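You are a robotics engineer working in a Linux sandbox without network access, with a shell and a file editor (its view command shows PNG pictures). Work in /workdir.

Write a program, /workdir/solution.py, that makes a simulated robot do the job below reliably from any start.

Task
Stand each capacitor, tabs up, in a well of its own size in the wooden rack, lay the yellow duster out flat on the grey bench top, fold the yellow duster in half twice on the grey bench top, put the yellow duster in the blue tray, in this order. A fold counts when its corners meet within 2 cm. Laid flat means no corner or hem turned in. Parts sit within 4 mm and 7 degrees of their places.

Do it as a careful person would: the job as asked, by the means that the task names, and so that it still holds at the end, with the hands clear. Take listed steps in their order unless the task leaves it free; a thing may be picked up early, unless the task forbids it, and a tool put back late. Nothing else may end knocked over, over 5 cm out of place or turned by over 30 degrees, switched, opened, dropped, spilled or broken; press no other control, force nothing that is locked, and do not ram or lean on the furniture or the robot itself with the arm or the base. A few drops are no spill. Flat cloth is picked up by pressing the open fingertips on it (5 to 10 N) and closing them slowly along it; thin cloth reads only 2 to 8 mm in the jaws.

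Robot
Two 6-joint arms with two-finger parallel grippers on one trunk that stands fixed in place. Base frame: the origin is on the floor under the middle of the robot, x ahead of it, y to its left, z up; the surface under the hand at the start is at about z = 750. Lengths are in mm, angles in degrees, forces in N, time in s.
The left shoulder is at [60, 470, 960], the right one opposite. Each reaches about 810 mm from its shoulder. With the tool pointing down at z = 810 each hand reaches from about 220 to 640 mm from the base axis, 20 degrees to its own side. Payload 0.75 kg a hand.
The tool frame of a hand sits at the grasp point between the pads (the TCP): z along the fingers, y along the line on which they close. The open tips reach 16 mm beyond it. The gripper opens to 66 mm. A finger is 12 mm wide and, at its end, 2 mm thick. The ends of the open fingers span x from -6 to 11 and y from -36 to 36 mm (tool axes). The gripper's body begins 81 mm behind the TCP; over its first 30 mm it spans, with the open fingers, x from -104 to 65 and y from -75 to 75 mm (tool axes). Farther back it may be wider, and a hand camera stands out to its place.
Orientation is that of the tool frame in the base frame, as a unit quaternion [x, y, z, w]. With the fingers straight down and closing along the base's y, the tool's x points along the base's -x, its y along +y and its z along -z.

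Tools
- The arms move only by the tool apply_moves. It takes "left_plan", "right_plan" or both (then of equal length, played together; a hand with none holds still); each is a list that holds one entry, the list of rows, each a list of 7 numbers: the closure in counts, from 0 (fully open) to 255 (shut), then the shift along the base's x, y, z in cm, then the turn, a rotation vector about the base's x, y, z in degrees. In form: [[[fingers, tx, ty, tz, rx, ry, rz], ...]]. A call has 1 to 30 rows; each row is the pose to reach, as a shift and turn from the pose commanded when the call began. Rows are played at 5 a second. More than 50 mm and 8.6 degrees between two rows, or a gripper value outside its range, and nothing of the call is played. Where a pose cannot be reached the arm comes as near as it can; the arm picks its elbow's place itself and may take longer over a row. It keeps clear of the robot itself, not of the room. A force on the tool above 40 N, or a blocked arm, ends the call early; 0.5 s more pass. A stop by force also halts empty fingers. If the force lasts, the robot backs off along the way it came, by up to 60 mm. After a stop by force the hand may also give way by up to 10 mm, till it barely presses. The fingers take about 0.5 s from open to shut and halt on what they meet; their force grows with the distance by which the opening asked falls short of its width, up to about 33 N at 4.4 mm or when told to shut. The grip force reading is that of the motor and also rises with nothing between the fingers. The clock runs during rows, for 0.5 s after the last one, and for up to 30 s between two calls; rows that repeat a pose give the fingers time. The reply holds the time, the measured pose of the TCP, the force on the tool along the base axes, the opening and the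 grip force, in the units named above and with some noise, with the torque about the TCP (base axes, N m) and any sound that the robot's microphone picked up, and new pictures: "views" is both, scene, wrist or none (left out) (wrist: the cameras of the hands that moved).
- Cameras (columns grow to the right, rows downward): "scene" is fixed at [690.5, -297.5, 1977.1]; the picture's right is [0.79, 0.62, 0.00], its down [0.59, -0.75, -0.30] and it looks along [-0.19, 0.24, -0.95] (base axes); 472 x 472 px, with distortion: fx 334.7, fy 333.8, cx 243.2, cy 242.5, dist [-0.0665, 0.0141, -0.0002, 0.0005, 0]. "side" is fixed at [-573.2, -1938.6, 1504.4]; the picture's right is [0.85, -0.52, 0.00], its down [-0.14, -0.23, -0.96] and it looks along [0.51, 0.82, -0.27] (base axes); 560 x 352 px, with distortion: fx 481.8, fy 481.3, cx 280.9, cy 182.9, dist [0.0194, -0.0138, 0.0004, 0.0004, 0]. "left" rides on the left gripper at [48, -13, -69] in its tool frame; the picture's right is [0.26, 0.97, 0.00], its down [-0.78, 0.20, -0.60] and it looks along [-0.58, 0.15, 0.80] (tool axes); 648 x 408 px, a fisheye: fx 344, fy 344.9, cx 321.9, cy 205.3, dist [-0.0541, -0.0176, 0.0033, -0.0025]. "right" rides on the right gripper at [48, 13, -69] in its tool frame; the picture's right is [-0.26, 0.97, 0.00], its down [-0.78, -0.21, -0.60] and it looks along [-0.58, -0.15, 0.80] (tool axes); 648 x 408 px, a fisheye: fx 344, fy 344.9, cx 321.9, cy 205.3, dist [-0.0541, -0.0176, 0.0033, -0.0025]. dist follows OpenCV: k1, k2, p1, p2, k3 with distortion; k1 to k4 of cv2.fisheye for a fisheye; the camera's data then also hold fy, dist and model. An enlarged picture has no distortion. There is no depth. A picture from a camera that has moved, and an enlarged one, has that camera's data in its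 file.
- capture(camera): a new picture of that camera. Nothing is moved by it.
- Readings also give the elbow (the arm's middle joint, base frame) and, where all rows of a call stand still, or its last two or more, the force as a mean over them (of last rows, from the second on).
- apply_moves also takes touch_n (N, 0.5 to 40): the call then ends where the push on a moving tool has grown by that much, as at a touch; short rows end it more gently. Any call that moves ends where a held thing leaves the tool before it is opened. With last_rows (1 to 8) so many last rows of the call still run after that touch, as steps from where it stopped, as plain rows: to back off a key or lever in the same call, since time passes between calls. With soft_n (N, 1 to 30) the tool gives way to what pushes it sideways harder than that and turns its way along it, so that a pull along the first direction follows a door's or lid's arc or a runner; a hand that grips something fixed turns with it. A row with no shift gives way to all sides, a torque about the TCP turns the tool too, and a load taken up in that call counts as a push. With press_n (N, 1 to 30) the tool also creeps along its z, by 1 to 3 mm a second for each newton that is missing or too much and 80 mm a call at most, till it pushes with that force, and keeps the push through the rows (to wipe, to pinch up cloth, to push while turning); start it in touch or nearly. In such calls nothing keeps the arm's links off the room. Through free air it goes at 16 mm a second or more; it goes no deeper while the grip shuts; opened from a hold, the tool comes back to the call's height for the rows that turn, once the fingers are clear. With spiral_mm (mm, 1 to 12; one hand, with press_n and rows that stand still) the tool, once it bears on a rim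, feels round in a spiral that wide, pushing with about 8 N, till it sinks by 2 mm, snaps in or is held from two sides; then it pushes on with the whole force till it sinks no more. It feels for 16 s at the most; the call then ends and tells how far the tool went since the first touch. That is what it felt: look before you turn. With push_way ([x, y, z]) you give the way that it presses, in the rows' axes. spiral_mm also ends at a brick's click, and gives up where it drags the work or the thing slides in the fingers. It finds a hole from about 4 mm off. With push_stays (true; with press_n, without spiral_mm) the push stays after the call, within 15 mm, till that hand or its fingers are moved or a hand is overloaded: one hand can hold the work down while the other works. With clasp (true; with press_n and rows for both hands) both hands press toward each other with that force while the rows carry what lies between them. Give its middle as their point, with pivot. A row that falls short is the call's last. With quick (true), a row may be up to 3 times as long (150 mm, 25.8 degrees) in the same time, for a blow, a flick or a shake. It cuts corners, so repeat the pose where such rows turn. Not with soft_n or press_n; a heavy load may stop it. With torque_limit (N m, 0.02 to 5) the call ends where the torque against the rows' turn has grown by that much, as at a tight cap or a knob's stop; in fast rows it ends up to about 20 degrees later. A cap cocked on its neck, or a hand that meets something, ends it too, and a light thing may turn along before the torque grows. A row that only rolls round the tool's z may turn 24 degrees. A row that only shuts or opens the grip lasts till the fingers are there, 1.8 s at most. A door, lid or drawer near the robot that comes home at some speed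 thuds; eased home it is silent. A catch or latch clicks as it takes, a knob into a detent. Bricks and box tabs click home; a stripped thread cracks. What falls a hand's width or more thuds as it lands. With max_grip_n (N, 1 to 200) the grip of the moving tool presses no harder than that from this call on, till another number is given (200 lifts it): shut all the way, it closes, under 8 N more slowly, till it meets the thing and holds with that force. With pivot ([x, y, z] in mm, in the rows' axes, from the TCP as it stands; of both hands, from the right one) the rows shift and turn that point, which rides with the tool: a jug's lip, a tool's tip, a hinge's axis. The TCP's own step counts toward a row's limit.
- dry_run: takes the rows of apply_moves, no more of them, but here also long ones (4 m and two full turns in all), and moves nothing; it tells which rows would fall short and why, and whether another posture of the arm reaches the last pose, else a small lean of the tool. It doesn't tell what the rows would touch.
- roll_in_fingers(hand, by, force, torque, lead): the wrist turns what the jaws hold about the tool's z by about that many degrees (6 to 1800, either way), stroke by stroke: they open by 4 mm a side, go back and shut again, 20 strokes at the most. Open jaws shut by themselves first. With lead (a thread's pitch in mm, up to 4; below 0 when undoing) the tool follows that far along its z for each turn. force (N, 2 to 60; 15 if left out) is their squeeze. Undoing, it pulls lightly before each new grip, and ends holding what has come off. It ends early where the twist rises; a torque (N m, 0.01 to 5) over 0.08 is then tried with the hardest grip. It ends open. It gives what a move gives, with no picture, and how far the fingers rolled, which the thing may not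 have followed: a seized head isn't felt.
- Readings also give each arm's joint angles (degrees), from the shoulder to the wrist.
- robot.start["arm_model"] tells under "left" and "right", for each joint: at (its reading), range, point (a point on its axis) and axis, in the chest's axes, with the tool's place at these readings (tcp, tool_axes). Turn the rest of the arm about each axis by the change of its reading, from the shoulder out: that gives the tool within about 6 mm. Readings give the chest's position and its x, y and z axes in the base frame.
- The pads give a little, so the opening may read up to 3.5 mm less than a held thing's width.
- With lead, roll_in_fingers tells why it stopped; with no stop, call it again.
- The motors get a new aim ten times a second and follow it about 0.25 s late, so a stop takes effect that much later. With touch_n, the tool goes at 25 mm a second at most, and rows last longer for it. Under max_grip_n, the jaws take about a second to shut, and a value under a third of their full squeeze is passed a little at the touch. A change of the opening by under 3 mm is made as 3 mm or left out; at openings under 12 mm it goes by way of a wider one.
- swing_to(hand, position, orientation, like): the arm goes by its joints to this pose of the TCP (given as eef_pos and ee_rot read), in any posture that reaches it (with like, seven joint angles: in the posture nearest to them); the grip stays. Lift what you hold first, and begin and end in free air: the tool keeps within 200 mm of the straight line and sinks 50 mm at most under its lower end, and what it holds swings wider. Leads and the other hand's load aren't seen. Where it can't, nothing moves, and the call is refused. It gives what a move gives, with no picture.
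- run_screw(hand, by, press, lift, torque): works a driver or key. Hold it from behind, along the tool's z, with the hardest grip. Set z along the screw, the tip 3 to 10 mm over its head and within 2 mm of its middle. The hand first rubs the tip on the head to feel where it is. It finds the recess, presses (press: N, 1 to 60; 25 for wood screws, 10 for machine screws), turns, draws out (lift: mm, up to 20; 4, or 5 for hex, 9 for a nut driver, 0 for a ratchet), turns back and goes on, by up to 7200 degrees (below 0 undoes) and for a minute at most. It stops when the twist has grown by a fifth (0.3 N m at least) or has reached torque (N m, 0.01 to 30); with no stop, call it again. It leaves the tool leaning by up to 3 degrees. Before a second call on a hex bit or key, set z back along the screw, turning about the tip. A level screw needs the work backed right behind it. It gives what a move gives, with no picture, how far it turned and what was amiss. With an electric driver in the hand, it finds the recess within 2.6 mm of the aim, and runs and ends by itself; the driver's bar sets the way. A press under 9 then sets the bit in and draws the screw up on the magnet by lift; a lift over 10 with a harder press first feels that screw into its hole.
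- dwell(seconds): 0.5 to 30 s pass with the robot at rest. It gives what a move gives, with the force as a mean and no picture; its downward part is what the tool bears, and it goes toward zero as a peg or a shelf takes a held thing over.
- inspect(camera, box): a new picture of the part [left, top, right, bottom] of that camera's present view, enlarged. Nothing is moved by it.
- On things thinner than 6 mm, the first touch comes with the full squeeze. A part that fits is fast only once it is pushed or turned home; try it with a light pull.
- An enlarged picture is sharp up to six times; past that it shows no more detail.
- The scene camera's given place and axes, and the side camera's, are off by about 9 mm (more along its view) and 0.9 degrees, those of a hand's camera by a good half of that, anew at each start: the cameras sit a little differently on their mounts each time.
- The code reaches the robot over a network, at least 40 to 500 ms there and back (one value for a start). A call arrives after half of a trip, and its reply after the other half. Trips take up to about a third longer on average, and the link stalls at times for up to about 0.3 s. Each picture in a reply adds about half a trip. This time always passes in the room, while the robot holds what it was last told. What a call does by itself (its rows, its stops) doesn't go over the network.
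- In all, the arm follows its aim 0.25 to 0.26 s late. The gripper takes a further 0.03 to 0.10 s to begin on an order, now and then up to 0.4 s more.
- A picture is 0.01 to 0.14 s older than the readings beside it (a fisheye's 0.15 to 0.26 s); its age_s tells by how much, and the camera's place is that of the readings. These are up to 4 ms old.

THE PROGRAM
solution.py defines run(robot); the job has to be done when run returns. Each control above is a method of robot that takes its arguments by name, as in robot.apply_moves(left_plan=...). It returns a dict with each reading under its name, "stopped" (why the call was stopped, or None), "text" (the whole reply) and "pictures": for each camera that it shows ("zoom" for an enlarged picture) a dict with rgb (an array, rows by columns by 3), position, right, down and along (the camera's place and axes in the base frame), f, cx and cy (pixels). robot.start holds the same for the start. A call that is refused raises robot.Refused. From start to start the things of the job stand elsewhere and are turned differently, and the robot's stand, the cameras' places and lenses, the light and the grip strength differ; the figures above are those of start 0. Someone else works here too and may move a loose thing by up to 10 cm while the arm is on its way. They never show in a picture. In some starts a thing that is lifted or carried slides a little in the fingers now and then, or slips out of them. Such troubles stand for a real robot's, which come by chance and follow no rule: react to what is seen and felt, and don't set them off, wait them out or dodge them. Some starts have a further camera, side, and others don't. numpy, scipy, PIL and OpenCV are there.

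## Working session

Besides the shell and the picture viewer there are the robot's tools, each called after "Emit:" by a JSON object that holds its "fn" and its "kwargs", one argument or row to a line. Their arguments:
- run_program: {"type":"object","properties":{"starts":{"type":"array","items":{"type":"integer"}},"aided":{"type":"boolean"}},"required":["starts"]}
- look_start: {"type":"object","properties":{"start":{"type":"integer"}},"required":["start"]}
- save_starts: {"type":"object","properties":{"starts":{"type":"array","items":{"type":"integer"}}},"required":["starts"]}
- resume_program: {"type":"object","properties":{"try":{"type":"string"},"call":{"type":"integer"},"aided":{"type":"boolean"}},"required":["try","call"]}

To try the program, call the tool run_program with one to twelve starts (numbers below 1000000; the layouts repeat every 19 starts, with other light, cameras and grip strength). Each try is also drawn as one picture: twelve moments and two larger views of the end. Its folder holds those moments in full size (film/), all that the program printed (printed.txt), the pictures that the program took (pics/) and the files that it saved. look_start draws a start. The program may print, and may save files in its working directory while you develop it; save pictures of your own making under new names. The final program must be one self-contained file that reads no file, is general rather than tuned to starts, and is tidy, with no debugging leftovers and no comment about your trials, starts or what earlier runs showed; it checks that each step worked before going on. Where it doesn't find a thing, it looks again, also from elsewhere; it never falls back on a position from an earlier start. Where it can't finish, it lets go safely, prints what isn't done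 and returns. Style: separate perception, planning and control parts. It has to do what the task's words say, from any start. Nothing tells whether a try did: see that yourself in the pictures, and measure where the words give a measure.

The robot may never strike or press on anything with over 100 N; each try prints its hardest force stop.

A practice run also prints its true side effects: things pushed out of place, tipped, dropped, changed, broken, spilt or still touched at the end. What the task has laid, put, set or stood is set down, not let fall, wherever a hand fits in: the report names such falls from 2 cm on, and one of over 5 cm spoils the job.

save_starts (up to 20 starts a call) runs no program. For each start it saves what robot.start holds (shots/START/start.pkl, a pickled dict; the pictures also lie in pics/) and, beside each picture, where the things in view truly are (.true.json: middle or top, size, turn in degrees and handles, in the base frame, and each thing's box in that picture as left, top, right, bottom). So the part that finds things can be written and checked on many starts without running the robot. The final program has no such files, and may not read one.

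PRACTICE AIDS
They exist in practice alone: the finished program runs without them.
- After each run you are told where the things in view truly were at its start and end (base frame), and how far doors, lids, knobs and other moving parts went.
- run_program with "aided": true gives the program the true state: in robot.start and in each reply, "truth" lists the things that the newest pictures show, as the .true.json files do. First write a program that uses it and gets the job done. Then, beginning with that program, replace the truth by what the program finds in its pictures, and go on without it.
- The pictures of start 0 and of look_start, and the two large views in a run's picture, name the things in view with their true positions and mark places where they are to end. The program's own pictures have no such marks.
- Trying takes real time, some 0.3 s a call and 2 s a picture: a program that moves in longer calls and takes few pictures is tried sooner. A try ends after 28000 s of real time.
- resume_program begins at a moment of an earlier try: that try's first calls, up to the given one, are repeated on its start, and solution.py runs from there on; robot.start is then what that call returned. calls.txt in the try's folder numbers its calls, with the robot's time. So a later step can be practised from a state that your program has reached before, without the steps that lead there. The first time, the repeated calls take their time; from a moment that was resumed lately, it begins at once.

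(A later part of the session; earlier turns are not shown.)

```bash
cd /workdir && ls src && wc -l src/*.py && cat src/a_head.py src/b_geometry.py
```

```text
a_head.py
b_geometry.py
c_perception.py
d_capacitors.py
e_duster.py
f_calibration.py
g_planning.py
gb_duster_plans.py
h_control.py
j_survey.py
k_racking.py
l_spreading.py
    57 src/a_head.py
   288 src/b_geometry.py
   303 src/c_perception.py
   171 src/d_capacitors.py
   166 src/e_duster.py
    92 src/f_calibration.py
   255 src/g_planning.py
   245 src/gb_duster_plans.py
   283 src/h_control.py
   104 src/j_survey.py
   185 src/k_racking.py
   263 src/l_spreading.py
  2412 total
"""Rack the capacitors, lay the duster out flat, fold it twice and put it in the tray.

Parts of this file: geometry, perception, calibration, planning, control, and the job itself.
Lengths are in mm. Angles are in radians unless a name or a comment says degrees. Poses are 4 x 4 matrices.
"""
import copy
import itertools
from dataclasses import dataclass, field, replace

import cv2
import numpy as np
from scipy import ndimage
from scipy.optimize import least_squares
from scipy.spatial import cKDTree
from scipy.spatial.transform import Rotation

BENCH_Z = 750.0
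BENCH_SIZE = np.array([680.0, 1040.0])
WALL_GAP = 15.0                              # between the bench's left edge and the wall
RACK_SIZE = np.array([230.0, 130.0, 28.0])
RACK_TOP_Z = BENCH_Z + RACK_SIZE[2]
LABEL_SIZE, LABEL_Y = (26.0, 9.0), -55.6     # the coloured mark before each pair of wells
WELL_DEPTH = 20.0
WELL_PLAY = 0.3                              # a well's radius less that of its capacitor
TRAY_SIZE = np.array([280.0, 230.0, 30.0])
TRAY_FLOOR_Z = BENCH_Z + 4.0
CARD_SIZE = np.array([193.0, 420.0, 265.0])  # the instruction card, which stands like a tent
CARD_RIDGE = 135.0                           # behind its front foot
DUSTER_SIZE = np.array([392.0, 294.0])
CHECK, STRIPE = 48.7, 8.0                    # the duster's pattern: each check has a stripe along two of its sides
CLOTH_Z = BENCH_Z + 1.5
TAB_HEIGHT = 9.0
TIP_REACH = 16.0                             # of the fingertips beyond the TCP
FULL_OPENING = 66.0
PAD = np.array([2.0, 0.0, 8.0])              # where the fingers bear on a rigid thing, in the tool frame
TIP = np.array([2.0, 0.0, TIP_REACH])        # between the fingers' ends, in the tool frame
UP = np.array([0.0, 0.0, 1.0])


@dataclass(frozen=True)
class Kind:
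    """A size of capacitor, and the place of its two wells along the rack."""
    name: str
    radius: float
    height: float
    lid: float                               # radius of the dark disc that bears the tabs
    well_x: float


KINDS = (Kind('blue', 12.5, 55.0, 10.2, -87.5), Kind('white', 15.0, 62.0, 12.7, -33.5),
         Kind('silver', 17.5, 70.0, 15.2, 24.5), Kind('black', 20.0, 76.7, 20.0, 86.5))
WELLS = tuple((kind, np.array([kind.well_x, y, 0.0])) for kind in KINDS for y in (35.5, -22.5))


class Trouble(Exception):
    """A step could not be done."""


# ======================================================================================================
# Geometry
# ======================================================================================================

def unit(vector):
    vector = np.asarray(vector, float)
    return vector / (np.linalg.norm(vector, axis=-1, keepdims=True) + 1e-12)


def turn(rotation_vector):
    return cv2.Rodrigues(np.asarray(rotation_vector, float))[0]


def turn_vector(matrix):
    return Rotation.from_matrix(matrix).as_rotvec()


def nearest_turn(matrix):
    u, _, vt = np.linalg.svd(np.asarray(matrix, float))
    return u @ vt


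def make_pose(position=(0, 0, 0), axes=np.eye(3)):
    pose = np.eye(4)
    pose[:3, :3], pose[:3, 3] = axes, position
    return pose


def small_pose(change):
    """The pose of a shift (mm) and a rotation vector (degrees)."""
    return make_pose(change[:3], turn(np.radians(change[3:6])))


def pose_change(pose):
    return np.r_[pose[:3, 3], np.degrees(turn_vector(pose[:3, :3]))]


def level_pose(x, y, z, yaw):
    return make_pose((x, y, z), turn((0, 0, yaw)))


def yaw_of(pose):
    return np.arctan2(pose[1, 0], pose[0, 0])


def inverse(pose):
    return make_pose(-pose[:3, :3].T @ pose[:3, 3], pose[:3, :3].T)


def carry(pose, points):
    return np.asarray(points, float) @ pose[:3, :3].T + pose[:3, 3]


def shifted(pose, shift):
    return make_pose(pose[:3, 3] + shift, pose[:3, :3])


def lifted(pose, height):
    return shifted(pose, height * UP)


def at_level(pose, z):
    return lifted(pose, z - pose[2, 3])


def blend(first, second, share):
    swing = turn_vector(second[:3, :3] @ first[:3, :3].T)
    return make_pose(first[:3, 3] + share * (second[:3, 3] - first[:3, 3]), turn(share * swing) @ first[:3, :3])


def tool_axes(yaw=0.0, lean=0.0, roll=0.0):
    """Fingers down with the camera facing `yaw`, the tips swung forward by `lean` and to the left by `roll` (degrees)."""
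    yaw, lean, roll = np.radians([yaw, lean, roll])
    return turn((0, 0, yaw)) @ turn((0, -lean, 0)) @ turn((roll, 0, 0)) @ np.diag([-1.0, 1.0, -1.0])


def heading(angle):
    return np.stack([np.cos(angle), np.sin(angle), np.zeros_like(angle)], -1)


def bearing(vector):
    return np.arctan2(vector[1], vector[0])


def wrapped(angle, period=2 * np.pi):
    return (angle + period / 2) % period - period / 2


def at_height(points, z):
    points = np.asarray(points, float)
    return np.concatenate([points[..., :2], np.broadcast_to(z, points.shape[:-1])[..., None]], -1)


def flat_distance(first, second):
    return np.linalg.norm(np.asarray(first)[..., :2] - np.asarray(second)[..., :2], axis=-1)


def box_corners(size):
    """The four corners of a rectangle about the origin, anticlockwise."""
    return np.array([[1, 1, 0], [-1, 1, 0], [-1, -1, 0], [1, -1, 0]]) * np.r_[size[:2], 0] / 2


def outside(gaps):
    """Signed distance from a solid, given the distances past each of its perpendicular faces."""
    return np.linalg.norm(np.maximum(gaps, 0), axis=-1) + np.minimum(gaps.max(-1), 0)


class View:
    """A picture and the camera that took it; `pose` has the picture's right, down and along as its axes."""

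    def __init__(self, picture):
        self.rgb = np.asarray(picture['rgb'], np.float32)
        axes = nearest_turn(np.array([picture['right'], picture['down'], picture['along']]).T)
        self.pose = make_pose(picture['position'], axes)
        self.focal = np.array([picture['f'], picture.get('fy', picture['f'])])
        self.centre = np.array([picture['cx'], picture['cy']])
        self.model = picture.get('model')
        self.dist = np.asarray(picture.get('dist', ()), float)
        self.size = np.array(self.rgb.shape[1::-1])

    @property
    def position(self):
        return self.pose[:3, 3]

    def placed(self, pose):
        view = copy.copy(self)
        view.pose = pose
        return view

    def _distort(self, local):
        k = self.dist
        if self.model == 'fisheye':
            radius = np.hypot(local[..., 0], local[..., 1]) + 1e-9
            angle = np.arctan2(radius, local[..., 2])
            a2 = np.minimum(angle, 1.25) ** 2
            return local[..., :2] * (angle * (1 + a2 * (k[0] + a2 * (k[1] + a2 * (k[2] + a2 * k[3])))) / radius)[..., None]
        flat = local[..., :2] / np.maximum(local[..., 2:], 1e-3)
        if self.model is None:
            return flat
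        x, y = flat[..., 0], flat[..., 1]
        r2 = np.minimum(x * x + y * y, 2.0)
        gain = 1 + r2 * (k[0] + r2 * (k[1] + r2 * k[4]))
        return np.stack([x * gain + 2 * k[2] * x * y + k[3] * (r2 + 2 * x * x),
                         y * gain + k[2] * (r2 + 2 * y * y) + 2 * k[3] * x * y], -1)

    def project(self, points):
        local = (np.asarray(points, float) - self.position) @ self.pose[:3, :3]
        return self._distort(local) * self.focal + self.centre

    def rays(self, pixels):
        wanted = (np.asarray(pixels, float) - self.centre) / self.focal
        guess = wanted.copy()
        for _ in range(12):
            if self.model == 'fisheye':
                angle = np.linalg.norm(guess, axis=-1, keepdims=True) + 1e-9
                local = np.concatenate([guess / angle * np.sin(angle), np.cos(angle)], -1)
            else:
                local = at_height(guess, 1.0)
            guess = guess + wanted - self._distort(local)
        return unit(local) @ self.pose[:3, :3].T

    def on_level(self, pixels, z):
        rays = self.rays(pixels)
        return self.position + rays * ((z - self.position[2]) / np.minimum(rays[..., 2], -1e-3))[..., None]

    def shows(self, points, margin=2):
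        pixels = self.project(points)
        return np.all((pixels >= margin) & (pixels <= self.size - 1 - margin), -1)

    def sample(self, points, image=None):
        """The image's values at a two-dimensional array of points; zero outside of the picture."""
        pixels = np.clip(self.project(points), -9, 9999).astype(np.float32)
        image = self.rgb if image is None else np.asarray(image, np.float32)
        return cv2.remap(image, pixels[..., 0], pixels[..., 1], cv2.INTER_LINEAR)

    def covered_by(self, points):
        """Mask of the picture's part within the outline of these points."""
        mask = np.zeros(self.rgb.shape[:2], np.uint8)
        pixels = np.clip(self.project(points), -5000, 5000).reshape(-1, 2)
        cv2.fillConvexPoly(mask, cv2.convexHull(np.round(pixels).astype(np.int32)), 1)
        return mask > 0

    def box_round(self, points, least=40):
        """A square part of the picture that holds these points, as far as it can."""
        pixels = np.clip(self.project(points).reshape(-1, 2), 0, self.size)
        half = np.clip(np.ptp(pixels, axis=0).max() / 2, least, self.size.min() / 2 - 1)
        middle = np.clip((pixels.min(0) + pixels.max(0)) / 2, half, self.size - half)
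        return [int(value) for value in np.r_[middle - half, middle + half]]


class Grid:
    """A level raster of points; columns run along its own x and rows along its own y."""

    def __init__(self, pose, size, step):
        self.pose, self.step = pose, step
        self.half = np.round(np.asarray(size[:2], float) / 2 / step)
        x, y = np.meshgrid(*(np.arange(-half, half + 1) * step for half in self.half))
        self.local = np.stack([x, y, np.zeros_like(x)], -1)
        self.points = carry(pose, self.local)

    def point(self, cells):
        return carry(self.pose, at_height((np.asarray(cells, float) - self.half) * self.step, 0.0))

    def cell(self, points):
        return carry(inverse(self.pose), points)[..., :2] / self.step + self.half


class Chain:
    """The six moving joints of an arm, as the robot describes them."""
    JOINTS = [0, 1, 3, 4, 5, 6]

    def __init__(self, model, chest):
        self.zero = np.radians(np.array(model['at'])[self.JOINTS])
        self.limits = np.radians(np.array(model['range'])[self.JOINTS])
        self.points = np.array(model['point'])[self.JOINTS] + chest
        self.axes = unit(np.array(model['axis'])[self.JOINTS])
        self.tool = make_pose(np.array(model['tcp']) + chest, nearest_turn(np.array(model['tool_axes']).T))
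        self.shoulder = self.points[1]

    def forward(self, joints):
        """The tool's pose, the Jacobian and a point on each joint's axis."""
        pose, axes, points = np.eye(4), np.empty((6, 3)), np.empty((6, 3))
        for i in range(6):
            axes[i], points[i] = pose[:3, :3] @ self.axes[i], carry(pose, self.points[i])
            swing = turn(self.axes[i] * (joints[i] - self.zero[i]))
            pose = pose @ make_pose(self.points[i] - swing @ self.points[i], swing)
        pose = pose @ self.tool
        return pose, np.vstack([np.cross(axes, pose[:3, 3] - points).T, axes.T]), points

    def pose(self, joints):
        return self.forward(joints)[0]

    def weight_torques(self, joints):
        """Roughly what each joint bears of the arm's own weight (N m)."""
        _, jacobian, points = self.forward(joints)
        links = ((1, 1.3, (points[1] + points[2]) / 2), (2, 1.2, (points[2] + points[4]) / 2),
                 (3, 0.6, points[4]), (4, 1.0, points[5]))
        torques = np.zeros(6)
        for last, mass, middle in links:
            moments = np.cross((middle - points[:last + 1]) / 1000, -9.81 * mass * UP)
            torques[:last + 1] += np.sum(moments * jacobian[3:, :last + 1].T, 1)
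        return torques

    def backward(self, pose, seed):
        """The joints near `seed` that give this pose, or None."""
        joints = np.array(seed, float)
        for _ in range(40):
            reached, jacobian, _ = self.forward(joints)
            miss = np.r_[pose[:3, 3] - reached[:3, 3], 200 * turn_vector(pose[:3, :3] @ reached[:3, :3].T)]
            if np.abs(miss).max() < 0.02:
                return joints
            jacobian[3:] *= 200
            step = np.linalg.solve(jacobian.T @ jacobian + 4 * np.eye(6), jacobian.T @ miss)
            joints += step * min(1.0, 0.4 / np.abs(step).max())
        return None

    def direct(self, pose):
        """The joints for this pose with the elbow up and the wrist bent down, or None; limits aren't checked."""
        wrist = carry(pose @ inverse(self.tool), self.points[4])
        upper, fore = self.points[2] - self.shoulder, self.points[4] - self.points[2]
        lengths = np.linalg.norm(upper), np.linalg.norm(fore), np.linalg.norm(wrist - self.shoulder)
        if not 60 < lengths[2] < lengths[0] + lengths[1] - 1:
            return None

        def slopes(a, b, reach):
            rise = np.arcsin(reach[2] / np.linalg.norm(reach))
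            c = np.linalg.norm(reach)
            return rise + np.arccos((a * a + c * c - b * b) / (2 * a * c)), np.arccos((a * a + b * b - c * c) / (2 * a * b))

        was, now = self.points[4] - self.shoulder, wrist - self.shoulder
        (raised_was, bend_was), (raised, bend) = slopes(*lengths[:2], was), slopes(*lengths[:2], now)
        joints = self.zero.copy()
        joints[:3] += [wrapped(bearing(now) - bearing(was)) * self.axes[0, 2], raised_was - raised, bend_was - bend]
        joints[3:] = 0.0
        straight, jacobian, _ = self.forward(joints)
        roll, pitch, spin = jacobian[3:, 3:].T
        frame = np.array([roll, pitch, np.cross(roll, pitch)]).T
        wanted = nearest_turn(frame.T @ pose[:3, :3] @ straight[:3, :3].T @ frame)
        bent = np.arccos(np.clip(wanted[0, 0], -1, 1))
        joints[3:] = (np.arctan2(wanted[1, 0], -wanted[2, 0]), bent,
                      np.arctan2(wanted[0, 1], wanted[0, 2]) * np.sign(roll @ spin))
        return self.backward(pose, joints)

    def margin(self, joints):
        """How far the nearest joint is from its limit."""
        return min(np.min(joints - self.limits[:, 0]), np.min(self.limits[:, 1] - joints))
```

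```bash
cd /workdir && cat src/gb_duster_plans.py src/l_spreading.py
```

```text
# ======================================================================================================
# Planning: handling the duster
# ======================================================================================================

PLEAT_OPENING, PLEAT_TAIL, PLEAT_DEPTH = 44.0, 10.0, 13.0   # of a pinch at a corner: its width, and its distance from the edges


def tip_pose(point, axes):
    return make_pose(np.asarray(point, float) - axes @ TIP, axes)


def degrees_of(vector):
    return float(np.degrees(bearing(vector)))


def hands_gap(first, second, opening=20.0):
    """How near two hands come to each other."""
    points = hand_points(opening)
    return cKDTree(carry(first, points)).query(carry(second, points))[0].min()


def within_reach(model, point, axes):
    """The pose with the fingertips at `point` that is tilted outward from these axes as little as the arm needs, or None."""
    outward = unit(at_height(point - model.chain.shoulder, 0.0))
    for tilt in np.radians(np.arange(0, 76, 3)):
        pose = tip_pose(point, turn(tilt * np.cross(outward, UP)) @ axes)
        if ease_of(model, pose) > 8:
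            return pose
    return None


def carrying_pose(room, arm, point, yaw, lean, roll=0.0):
    """A pose with the fingertips at `point` or, if something is in the way there, above it."""
    for rise in np.arange(0.0, 160.0, 8.0):
        pose = within_reach(arm.model, point + rise * UP, tool_axes(yaw, lean, roll))
        if pose is not None and room.clearance(pose, 10.0) > 5:
            return pose
    raise Trouble(f'the {arm.side} hand does not get to {np.round(point)}')


def finely(stops, spacing=45.0):
    """Rows of numbers that begin with a point, with more put in so that the points are `spacing` apart at most."""
    stops = np.array(stops, float)
    rows = [stops[:1]]
    for first, second in zip(stops, stops[1:]):
        rows.append(np.linspace(first, second, int(np.linalg.norm((second - first)[..., :3], axis=-1).max() / spacing) + 2)[1:])
    return np.concatenate(rows)


def single_route(room, arm, stops):
    """Poses through stops of x, y, z of the fingertips, yaw and lean."""
    return [carrying_pose(room, arm, stop[:3], *stop[3:]) for stop in finely(stops)]


def pair_routes(room, arms, stops):
    """Routes for two hands through stops that each hold x, y, z, yaw and lean for both; the hands lean apart as needed."""
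    routes = {arm: [] for arm in arms}
    for stop in finely(stops):
        across = np.cross(UP, unit(at_height(stop[1, :3] - stop[0, :3], 0.0)))
        for spread in np.radians(np.arange(0, 41, 4)):
            poses = [carrying_pose(room, arm, each[:3], *each[3:]) for arm, each in zip(arms, stop)]
            poses = [within_reach(arm.model, carry(pose, TIP), turn(way * spread * across) @ pose[:3, :3])
                     for arm, pose, way in zip(arms, poses, (-1, 1))]
            if all(pose is not None for pose in poses) and hands_gap(*poses) > 16:
                break
        else:
            raise Trouble('the hands would meet')
        for arm, pose in zip(arms, poses):
            routes[arm].append(pose)
    return routes


def abreast(x, y, z, width, toe, lean, yaw=0.0):
    """A stop for the left and the right hand, `width` apart across `yaw`, each turned toward the other by `toe`."""
    left = width / 2 * heading(np.radians(yaw + 90))
    return [np.r_[(x, y, z) + way * left, yaw - way * toe, lean] for way in (1, -1)]


def joint_route(arm, start, end, count=10):
    """Poses from one to the other, along which the joints turn evenly."""
    joints = [arm.model.joints_for(pose) for pose in (start, end)]
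    if joints[0] is None or joints[1] is None:
        raise Trouble(f'the {arm.side} arm does not reach {np.round(end[:3, 3])}')
    return [arm.model.tool(each) for each in np.linspace(*joints, count + 1)[1:]]


@dataclass(eq=False)
class Touch:
    """How a hand comes down on the duster; its fingers close across `yaw`, and it slides by `slide` while it presses."""
    arm: object
    point: np.ndarray
    yaw: float
    lean: float = 0.0
    opening: float = PLEAT_OPENING
    slide: np.ndarray = field(default_factory=lambda: np.zeros(3))

    def pose(self, height=0.0, share=0.0):
        axes = tool_axes(self.yaw, self.lean)
        lower_edge = TIP + (5 * np.clip(self.lean / 10, -1, 1), 0, 0)
        return make_pose(at_height(self.point + share * self.slide, CLOTH_Z + height) - axes @ lower_edge, axes)

    def hover(self):
        pose = self.pose(20) @ make_pose((0, 0, -40))
        return within_reach(self.arm.model, carry(pose, TIP), pose[:3, :3])

    def possible(self, room, ease):
        return (all(ease_of(self.arm.model, self.pose(15, share)) > ease for share in (0, 1))
                and all(room.clearance(self.pose(0, share), self.opening) > 3 for share in (0, 0.7))
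                and self.hover() is not None and room.clearance(self.hover(), self.opening) > 3)


def fitted(room, touch, play=0.0, least=-40.0):
    """The possible touch that is most like this one in its lean and, within `play` degrees, in its yaw; or None."""
    ways = itertools.product(np.arange(-play, play + 1, 8.0), np.arange(-84.0, 85.0, 3.0), (9.0, 3.0))
    for yaw, lean, ease in sorted(ways, key=lambda way: abs(way[0]) + abs(way[1]) - 2 * way[2]):
        changed = replace(touch, yaw=touch.yaw + yaw, lean=touch.lean + lean)
        if least <= changed.lean < 45 and changed.possible(room, ease):
            return changed
    return None


def corner_touch(arm, point, along, inward):
    """A pinch at the corner `point` that closes `along` one edge, with the hand facing out over that edge."""
    middle = point + along * (PLEAT_TAIL + PLEAT_OPENING / 2) + inward * PLEAT_DEPTH
    return Touch(arm, middle, degrees_of(-inward), 20.0)


def square_to(along, toward):
    """The level direction at right angles to `along` that points to the side of `toward`."""
    across = np.cross(UP, along)
    return across * np.sign(across @ toward)


def outward_touch(room, arms, corner, side):
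    """A pinch at a corner that closes along one of its sides and faces out over it, by the hand of that end; or None."""
    along = corner.sides[side]
    inward = square_to(along, corner.inward)
    arm = arms[0] if np.cross(along, inward)[2] < 0 else arms[1]
    return fitted(room, corner_touch(arm, corner.point, along, inward), 24, least=-10.0)


def any_touch(room, arms, point, opening, yaws=()):
    """A pinch at a point by whichever hand gets there best, with one of these yaws if any are given; or None."""
    touches = []
    for arm in arms:
        natural = degrees_of(point - arm.model.chain.shoulder)
        for yaw in yaws or natural + np.array([0, 40, -40, 90, -90]):
            touch = fitted(room, Touch(arm, point, yaw, 5.0, opening))
            if touch is not None:
                touches.append((abs(touch.lean) + 0.15 * abs(np.degrees(wrapped(np.radians(yaw - natural)))), touch))
    return min(touches, key=lambda each: each[0], default=(0, None))[1]


def lane(room):
    """The near end and the middle line of the strip between the tray and the rack on which the duster is handled."""
    right = carry(room.tray, box_corners(TRAY_SIZE))[:, 1].max()
    left = carry(room.rack, box_corners(RACK_SIZE))[:, 1].min()
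    near = max(room.bench[0, 3] - BENCH_SIZE[0] / 2, STAND_FRONT + 58)
    return near, min(right + DUSTER_SIZE[1] / 2 + 12, (right + left) / 2)


def hanging_pose(room, arm):
    """Where a hand holds the duster high enough for the other one to take its lowest corner."""
    near, middle = lane(room)
    return tip_pose((near + 135, middle + 25 * (arm.sign - 0.6), 1380.0), tool_axes(-70 * arm.sign, 85))


def level_hand(arm, position, lean=88.0):
    """A hand that points across the bench from its own side."""
    return make_pose(position, tool_axes(-95 * arm.sign, lean))


def first_touch(room, arms, footprint):
    """How to take up a duster that lies anyhow: at a corner if one shows, else at an outlying part."""
    for corner in footprint.corners():
        along = corner.sides[np.argmax(np.abs(corner.sides[:, 1]))]
        wish = corner_touch(None, corner.point, along, square_to(along, corner.inward))
        touch = any_touch(room, arms, wish.point + 4 * corner.inward, 40.0, (wish.yaw, wish.yaw - 180))
        if corner.likeness > 0.25 and touch is not None:
            return touch
    points = footprint.points[::97]
    inner = points[footprint.value(footprint.depth(), points) > 14]
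    reach = flat_distance(inner, footprint.points.mean(0)) - np.maximum(0.0, inner[:, 0] - 480)
    for point in inner[np.argsort(-reach)][::4]:
        touch = any_touch(room, arms, point, 54.0)
        if touch is not None:
            return touch
    raise Trouble('the duster is out of reach')


def apex_touch(room, arms, keeper, footprint):
    """With the duster laid out from its diagonal: a pinch at the corner that a short edge joins to the keeper's; or None."""
    for corner, side in itertools.product(footprint.corners(), (0, 1)):
        way = at_height(keeper.tip - corner.point, 0.0)
        if corner.likeness > 0.4 and 170 < np.linalg.norm(way) < 305 and unit(way) @ corner.sides[side] > 0.93:
            touch = outward_touch(room, arms, corner, side)
            if touch is not None and touch.arm is not keeper:
                return touch
    return None


def far_corner_touches(room, arms, footprint):
    """Pinches at the two corners of a short edge that lies across, on the far side of the duster; or None."""
    corners = [corner for corner in footprint.corners() if corner.true]
    for left, right in itertools.permutations(corners, 2):
        along = unit(right.point - left.point)
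        inward = np.cross(along, UP)
        if (-45 < flat_distance(left.point, right.point) - DUSTER_SIZE[1] < 12 and inward[0] < -0.6
                and min(left.inward @ unit(inward + along), right.inward @ unit(inward - along)) > 0.9):
            touches = [fitted(room, replace(corner_touch(arm, corner.point, way, inward), yaw=degrees_of(-inward) - 12 * arm.sign,
                                            lean=32.0, slide=way * PLEAT_OPENING / 2), 24)
                       for arm, corner, way in zip(arms, (left, right), (along, -along))]
            if all(touches) and hands_gap(*(touch.pose(0, 1) for touch in touches)) > 12:
                return touches
    return None


def pair_fitted(room, choices, play):
    """The first of several choices of two touches that both hands can make at once."""
    for choice in choices:
        touches = [fitted(room, touch, play) for touch in choice]
        if all(touches) and min(hands_gap(*(touch.pose(0, share) for touch in touches)) for share in (0, 1)) > 12:
            return touches
    raise Trouble('the hands do not get to their places on the duster')


def far_edge_touches(room, arms, width):
    """Where pleats that are `width` apart are set down and opened, as far out as the duster's length needs."""
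    near, middle = lane(room)
    return pair_fitted(room, ([Touch(arm, np.array([near + x, middle + arm.sign * (width / 2 - 3), CLOTH_Z]), -12.0 * arm.sign, 36.0,
                                     slide=np.array([4, arm.sign * 0.75 * PLEAT_OPENING, 0])) for arm in arms]
                              for x in range(372, 280, -12)), 24)


def smoothing_touches(room, arms, footprint):
    """Strokes near the far corners of the open duster that draw it smooth, and wholly onto the bench."""
    near, middle = lane(room)
    points = footprint.points
    far, aside = np.percentile(points[:, 0], 99), np.median(points[:, 1])
    shift = np.array([np.clip(near + 12 - np.percentile(points[:, 0], 0.3), 14, 70), np.clip(middle - aside, -30, 30), 0])
    return pair_fitted(room, ([Touch(arm, np.array([far - back, aside + arm.sign * (DUSTER_SIZE[1] / 2 - inset), CLOTH_Z]),
                                     -24.0 * arm.sign, 28.0, 40.0, shift + (0, 12 * arm.sign, 0)) for arm in arms]
                              for back in (30, 50, 75, 100) for inset in (32, 52)), 24)


# ======================================================================================================
# The job: looking at the duster, and what the fingers do on it
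# ======================================================================================================

def look_at_duster(rig, room, level=CLOTH_Z):
    """The duster's footprint from the scene camera; the hands' cameras fill in what their arms hide."""
    def masked(view, hidden):
        return view, hidden | view.covered_by(np.vstack([rack_points(room.rack, 2), at_height(rack_points(room.rack, 2), BENCH_Z)]))

    view = rig.overview()
    whole = Footprint([masked(view, hidden_by_arms(rig, view))], Grid(at_level(room.bench, level), BENCH_SIZE + (60, 0), 3.0))
    if not whole.cloth.any():
        raise Trouble('the duster is not in sight')
    low, high = whole.points.min(0) - 45, whole.points.max(0) + 45
    grid = Grid(make_pose((low + high) / 2), high - low, 1.0)
    view = rig.overview(np.vstack(whole.outlines)[:, None] + circle(25, 8)[0])
    pictures = [masked(view, hidden_by_arms(rig, view))]
    footprint = Footprint(pictures, grid)
    if len(footprint.unseen_border()) > 20:
        footprint = Footprint(pictures + [masked(*hand_view(rig, arm)) for arm in rig.arms], grid)
    return footprint


def holds_cloth(arm):
    return arm.closure == closure_for(0) and arm.opening > 0.9


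def check_holds(*arms):
    if not all(holds_cloth(arm) for arm in arms):
        raise Trouble('the duster is not in the fingers')


def carry_duster(rig, routes, speed=150.0):
    rig.move(routes, speed=speed, spin=40.0, free=False)
    check_holds(*routes)


def high_pose(arm, pose, height=TRAVEL_Z):
    """The pose above this one from which an empty hand passes over everything."""
    return within_reach(arm.model, at_height(carry(pose, TIP), max(height, carry(pose, TIP)[2])), pose[:3, :3])


def go_empty(rig, goals):
    """Takes empty hands to these poses, over the things on the bench."""
    rig.move({arm: [high_pose(arm, arm.pose), *joint_route(arm, high_pose(arm, arm.pose), high_pose(arm, pose)), pose]
              for arm, pose in goals.items()}, speed=220.0, spin=55.0)


def stand_back(rig, *arms):
    go_empty(rig, {arm: resting_pose(arm.side) for arm in arms or rig.arms})


def hover(rig, touches):
    for touch in touches:
        touch.arm.closure = closure_for(touch.opening)
    go_empty(rig, {touch.arm: touch.hover() for touch in touches})


def aim(rig, touches, footprint, window=80):
    """Takes the hands over their places, and corrects these by what their own cameras show."""
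    hover(rig, touches)
    for touch in touches:
        drift = footprint.drift(*hand_view(rig, touch.arm), touch.point, window)
        if drift is None:
            raise Trouble('the duster is not where it was')
        touch.point = touch.point + drift


def press_on(rig, touches, force):
    rig.move({touch.arm: [touch.pose(15), touch.pose(3)] for touch in touches}, speed=80, free=False)
    rig.press({touch.arm: [touch.pose()] * 3 for touch in touches}, force)


def slide_along(rig, touches, shares, force, openings=None):
    return rig.press({touch.arm: [touch.pose(0, share) for share in shares] for touch in touches}, force, openings)


def pinch_up(rig, touches, force):
    """Presses the open fingertips on the duster, closes them along it, and lifts the pleats a little."""
    press_on(rig, touches, force)
    if any(touch.slide.any() for touch in touches):
        slide_along(rig, touches, np.linspace(0.2, 1, 5), force, np.linspace(touches[0].opening, 18, 5))
    for _ in range(3):
        if not slide_along(rig, touches, [1], force, [0.0])['stopped']:
            break
    for lighter in (2, -1):
        slide_along(rig, touches, [1] * 3, lighter)
    carry_duster(rig, {touch.arm: [touch.pose(12, 1)] for touch in touches}, speed=30)


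def lift_off(rig, *arms):
    rig.move({arm: [within_reach(arm.model, arm.tip + 40 * UP, arm.pose[:3, :3])] for arm in arms}, speed=100, free=False)


def open_pleats(rig, touches):
    """Sets the pleats down, and opens the pressed fingers to draw them flat."""
    press_on(rig, touches, 4)
    opening = touches[0].opening
    slide_along(rig, touches, np.r_[np.linspace(0, 1, 7)[1:], 1, 1], 4, np.r_[np.linspace(8, opening, 6)[1:], [opening] * 3])
    rig.press({touch.arm: [touch.arm.pose] * 2 for touch in touches}, 0)
    lift_off(rig, *(touch.arm for touch in touches))


def drag(rig, touches):
    """Slides the duster along under the pressed fingertips."""
    hover(rig, touches)
    press_on(rig, touches, 2)
    rows = int(max(np.linalg.norm(touch.slide) for touch in touches) / 9) + 2
    slide_along(rig, touches, np.r_[np.linspace(0, 1, rows)[1:], 1, 1], 2)
    lift_off(rig, *(touch.arm for touch in touches))


def release(rig, *arms):
    rig.grip({arm: 30.0 for arm in arms})
    lift_off(rig, *arms)


# ======================================================================================================
# The job: laying the duster out flat
# ======================================================================================================

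def hang_up(rig, room, arm):
    """Lifts the duster by one hand till it hangs free, while the other one makes ready below."""
    other, pose = rig.other(arm), hanging_pose(room, arm)
    other.closure = 0.0
    start, ready = high_pose(arm, arm.pose, 900.0), level_hand(other, carry(pose, TIP) + (-70, 230 * other.sign, -440), 82)
    carry_duster(rig, {arm: [start, *joint_route(arm, start, pose)]}, speed=180)
    go_empty(rig, {other: ready})


def take_lowest_corner(rig, room, holder):
    """The free hand grips the corner that hangs lowest."""
    arm, level = rig.other(holder), holder.tip[2] - 465
    for _ in range(3):
        pictures = []
        for ahead in (-70, 110):
            rig.go(arm, level_hand(arm, at_height(holder.tip, level + 25) + (ahead, 230 * arm.sign, 0), 82), speed=200)
            pictures.append(hand_view(rig, arm))
        tip = lowest_tip(pictures, holder.tip)
        if tip is None:
            raise Trouble('no corner of the hanging duster is in sight')
        if tip[2] < level + 50:
            rig.go(arm, level_hand(arm, tip + (0, 110 * arm.sign, 25), 82))
            tip = lowest_tip(pictures + [hand_view(rig, arm)], holder.tip)
            if tip is not None:
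                back = level_hand(arm, tip + 18 * UP) @ make_pose((0, 0, -80))
                rig.go(arm, back, level_hand(arm, tip + 18 * UP), speed=90)
                rig.grip({arm: 0.0})
                if holds_cloth(arm):
                    return
                arm.closure = 0.0
                rig.go(arm, back)
        else:
            level = tip[2]
    raise Trouble('the fingers miss the lowest corner')


def hold_level(rig, room, holder, x, z, yaws):
    """Brings the two hands, one above the other, to the same height, with the duster just slack between them."""
    arms, middle = rig.arms, lane(room)[1] + 20
    span = 0.88 * np.linalg.norm(holder.tip - rig.other(holder).tip)
    half_way = {arm: np.r_[x - 40, middle + arm.sign * 0.35 * span, z + 70 + (0.33 if arm is holder else -0.33) * span,
                           -75 * arm.sign, 65] for arm in arms}
    stops = [[np.r_[arm.tip, (-70 if arm is holder else -95) * arm.sign, 85] for arm in arms], [half_way[arm] for arm in arms],
             [np.r_[x, middle + arm.sign * span / 2, z, yaw, 35] for arm, yaw in zip(arms, yaws)]]
    carry_duster(rig, pair_routes(room, arms, stops))
    return span


def hold_by_diagonal(rig, room, holder):
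    """Passes the duster from hand to hand till they hold opposite corners; gives the upper hand."""
    for _ in range(3):
        hang_up(rig, room, holder)
        take_lowest_corner(rig, room, holder)
        if np.linalg.norm(rig.left.tip - rig.right.tip) > 0.85 * np.hypot(*DUSTER_SIZE):
            return holder
        hold_level(rig, room, holder, lane(room)[0] + 140, 1100.0, (-55, 55))
        rig.grip({holder: FULL_OPENING})
        rig.go(holder, shifted(holder.pose, (0, 120 * holder.sign, 30)))
        holder = rig.other(holder)
    raise Trouble('the duster does not hang out')


def lay_from_diagonal(rig, room, holder, pleated):
    """Lays the duster down as two triangles whose tips trail; gives the pinch for one of these, and the footprint."""
    near, middle = lane(room)
    yaws = [(10 if pleated and arm is holder else -55) * arm.sign for arm in rig.arms]
    span = hold_level(rig, room, holder, near + 220, 1060.0, yaws)
    path = ((220, -180, 1060, 35), (310, -180, 1010, 35), (290, -175, 950, 30), (190, -160, 880, 20), (90, -140, 815, 10), (20, -120, 775, 5))
    carry_duster(rig, pair_routes(room, rig.arms, [
        [(near + x, middle + y + (arm is rig.left) * span, z, yaw, lean) for arm, yaw in zip(rig.arms, yaws)] for x, y, z, lean in path]))
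    for shift in (0, -110):
        if shift:
            carry_duster(rig, pair_routes(room, rig.arms, [
                [(*(arm.tip + step), yaw, 5) for arm, yaw in zip(rig.arms, yaws)] for step in ((0, 0, 20), (0, shift, 20))]), speed=100)
        footprint = look_at_duster(rig, room)
        for keeper in (holder, rig.other(holder)):
            touch = apex_touch(room, rig.arms, keeper, footprint)
            if touch is not None:
                return touch, footprint
    raise Trouble('no third corner of the duster lies open')


def raise_edge(rig, room, width):
    """Lifts the duster by the short edge between the hands till it hangs free."""
    (near, middle), (left, right) = lane(room), rig.arms
    centre, yaw = (left.tip + right.tip) / 2, degrees_of(left.tip - right.tip) - 90
    start = [np.r_[arm.tip + 30 * UP, degrees_of(arm.pose[:3, 1]) - 90, 25] for arm in rig.arms]
    stops = [start, abreast(*centre[:2], 880, width, 12, 35, 0.7 * yaw), abreast(near + 140, middle, 1060, width, 12, 55, 0.1 * yaw),
             abreast(near + 12, middle, 1150, width, 12, 70)]
    carry_duster(rig, pair_routes(room, rig.arms, stops))


def lay_away(rig, room, width):
    """Lays the hanging duster out away from the robot, after a stroke over the bench that unrolls its free corners."""
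    near, middle = lane(room)

    def along(*path):
        return pair_routes(room, rig.arms, [abreast(near + x, middle, z, width, 12, lean) for x, z, lean in path])

    carry_duster(rig, along((12, 1150, 70), (30, 1110, 70), (110, 1050, 70), (330, 1030, 70), (300, 1100, 72), (240, 1150, 72), (12, 1150, 70)), 200)
    touches = far_edge_touches(room, rig.arms, width)
    end = touches[0].point[0] - near
    carry_duster(rig, along((12, 1150, 70), (22, 1118, 70), (52, 1080, 70), (end - 170, 945, 60), (end - 45, 810, 42), (end - 10, 775, 38)), 130)
    open_pleats(rig, touches)
    stand_back(rig)
    touches = smoothing_touches(room, rig.arms, look_at_duster(rig, room))
    drag(rig, touches)


def spread_out(rig, room, footprint):
    """Gets from any heap to a duster that lies open along the lane.

    Only a pleat that was pinched on a flat corner lets that corner lie flat again, so it takes two such on a short edge.
    """
    touch, pleated = first_touch(room, rig.arms, footprint), None
    hover(rig, [touch])
    pinch_up(rig, [touch], 7)
    for _ in range(5):
        holder = hold_by_diagonal(rig, room, touch.arm)
        touch, footprint = lay_from_diagonal(rig, room, holder, holder is pleated)
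        keeper = rig.other(touch.arm)
        release(rig, *([touch.arm] if keeper is holder is pleated else rig.arms))
        aim(rig, [touch], footprint)
        pinch_up(rig, [touch], 7)
        if holds_cloth(keeper):
            width = np.linalg.norm(rig.left.tip - rig.right.tip)
            raise_edge(rig, room, width)
            return lay_away(rig, room, width)
        stand_back(rig, keeper)
        pleated = touch.arm
    raise Trouble('the duster does not open out')


def lay_anew(rig, room, footprint, touches):
    """Takes an open duster up by its far corners and lays it out again."""
    aim(rig, touches, footprint)
    pinch_up(rig, touches, 7)
    width = np.linalg.norm(rig.left.tip - rig.right.tip) + 6
    raise_edge(rig, room, width)
    lay_away(rig, room, width)
```

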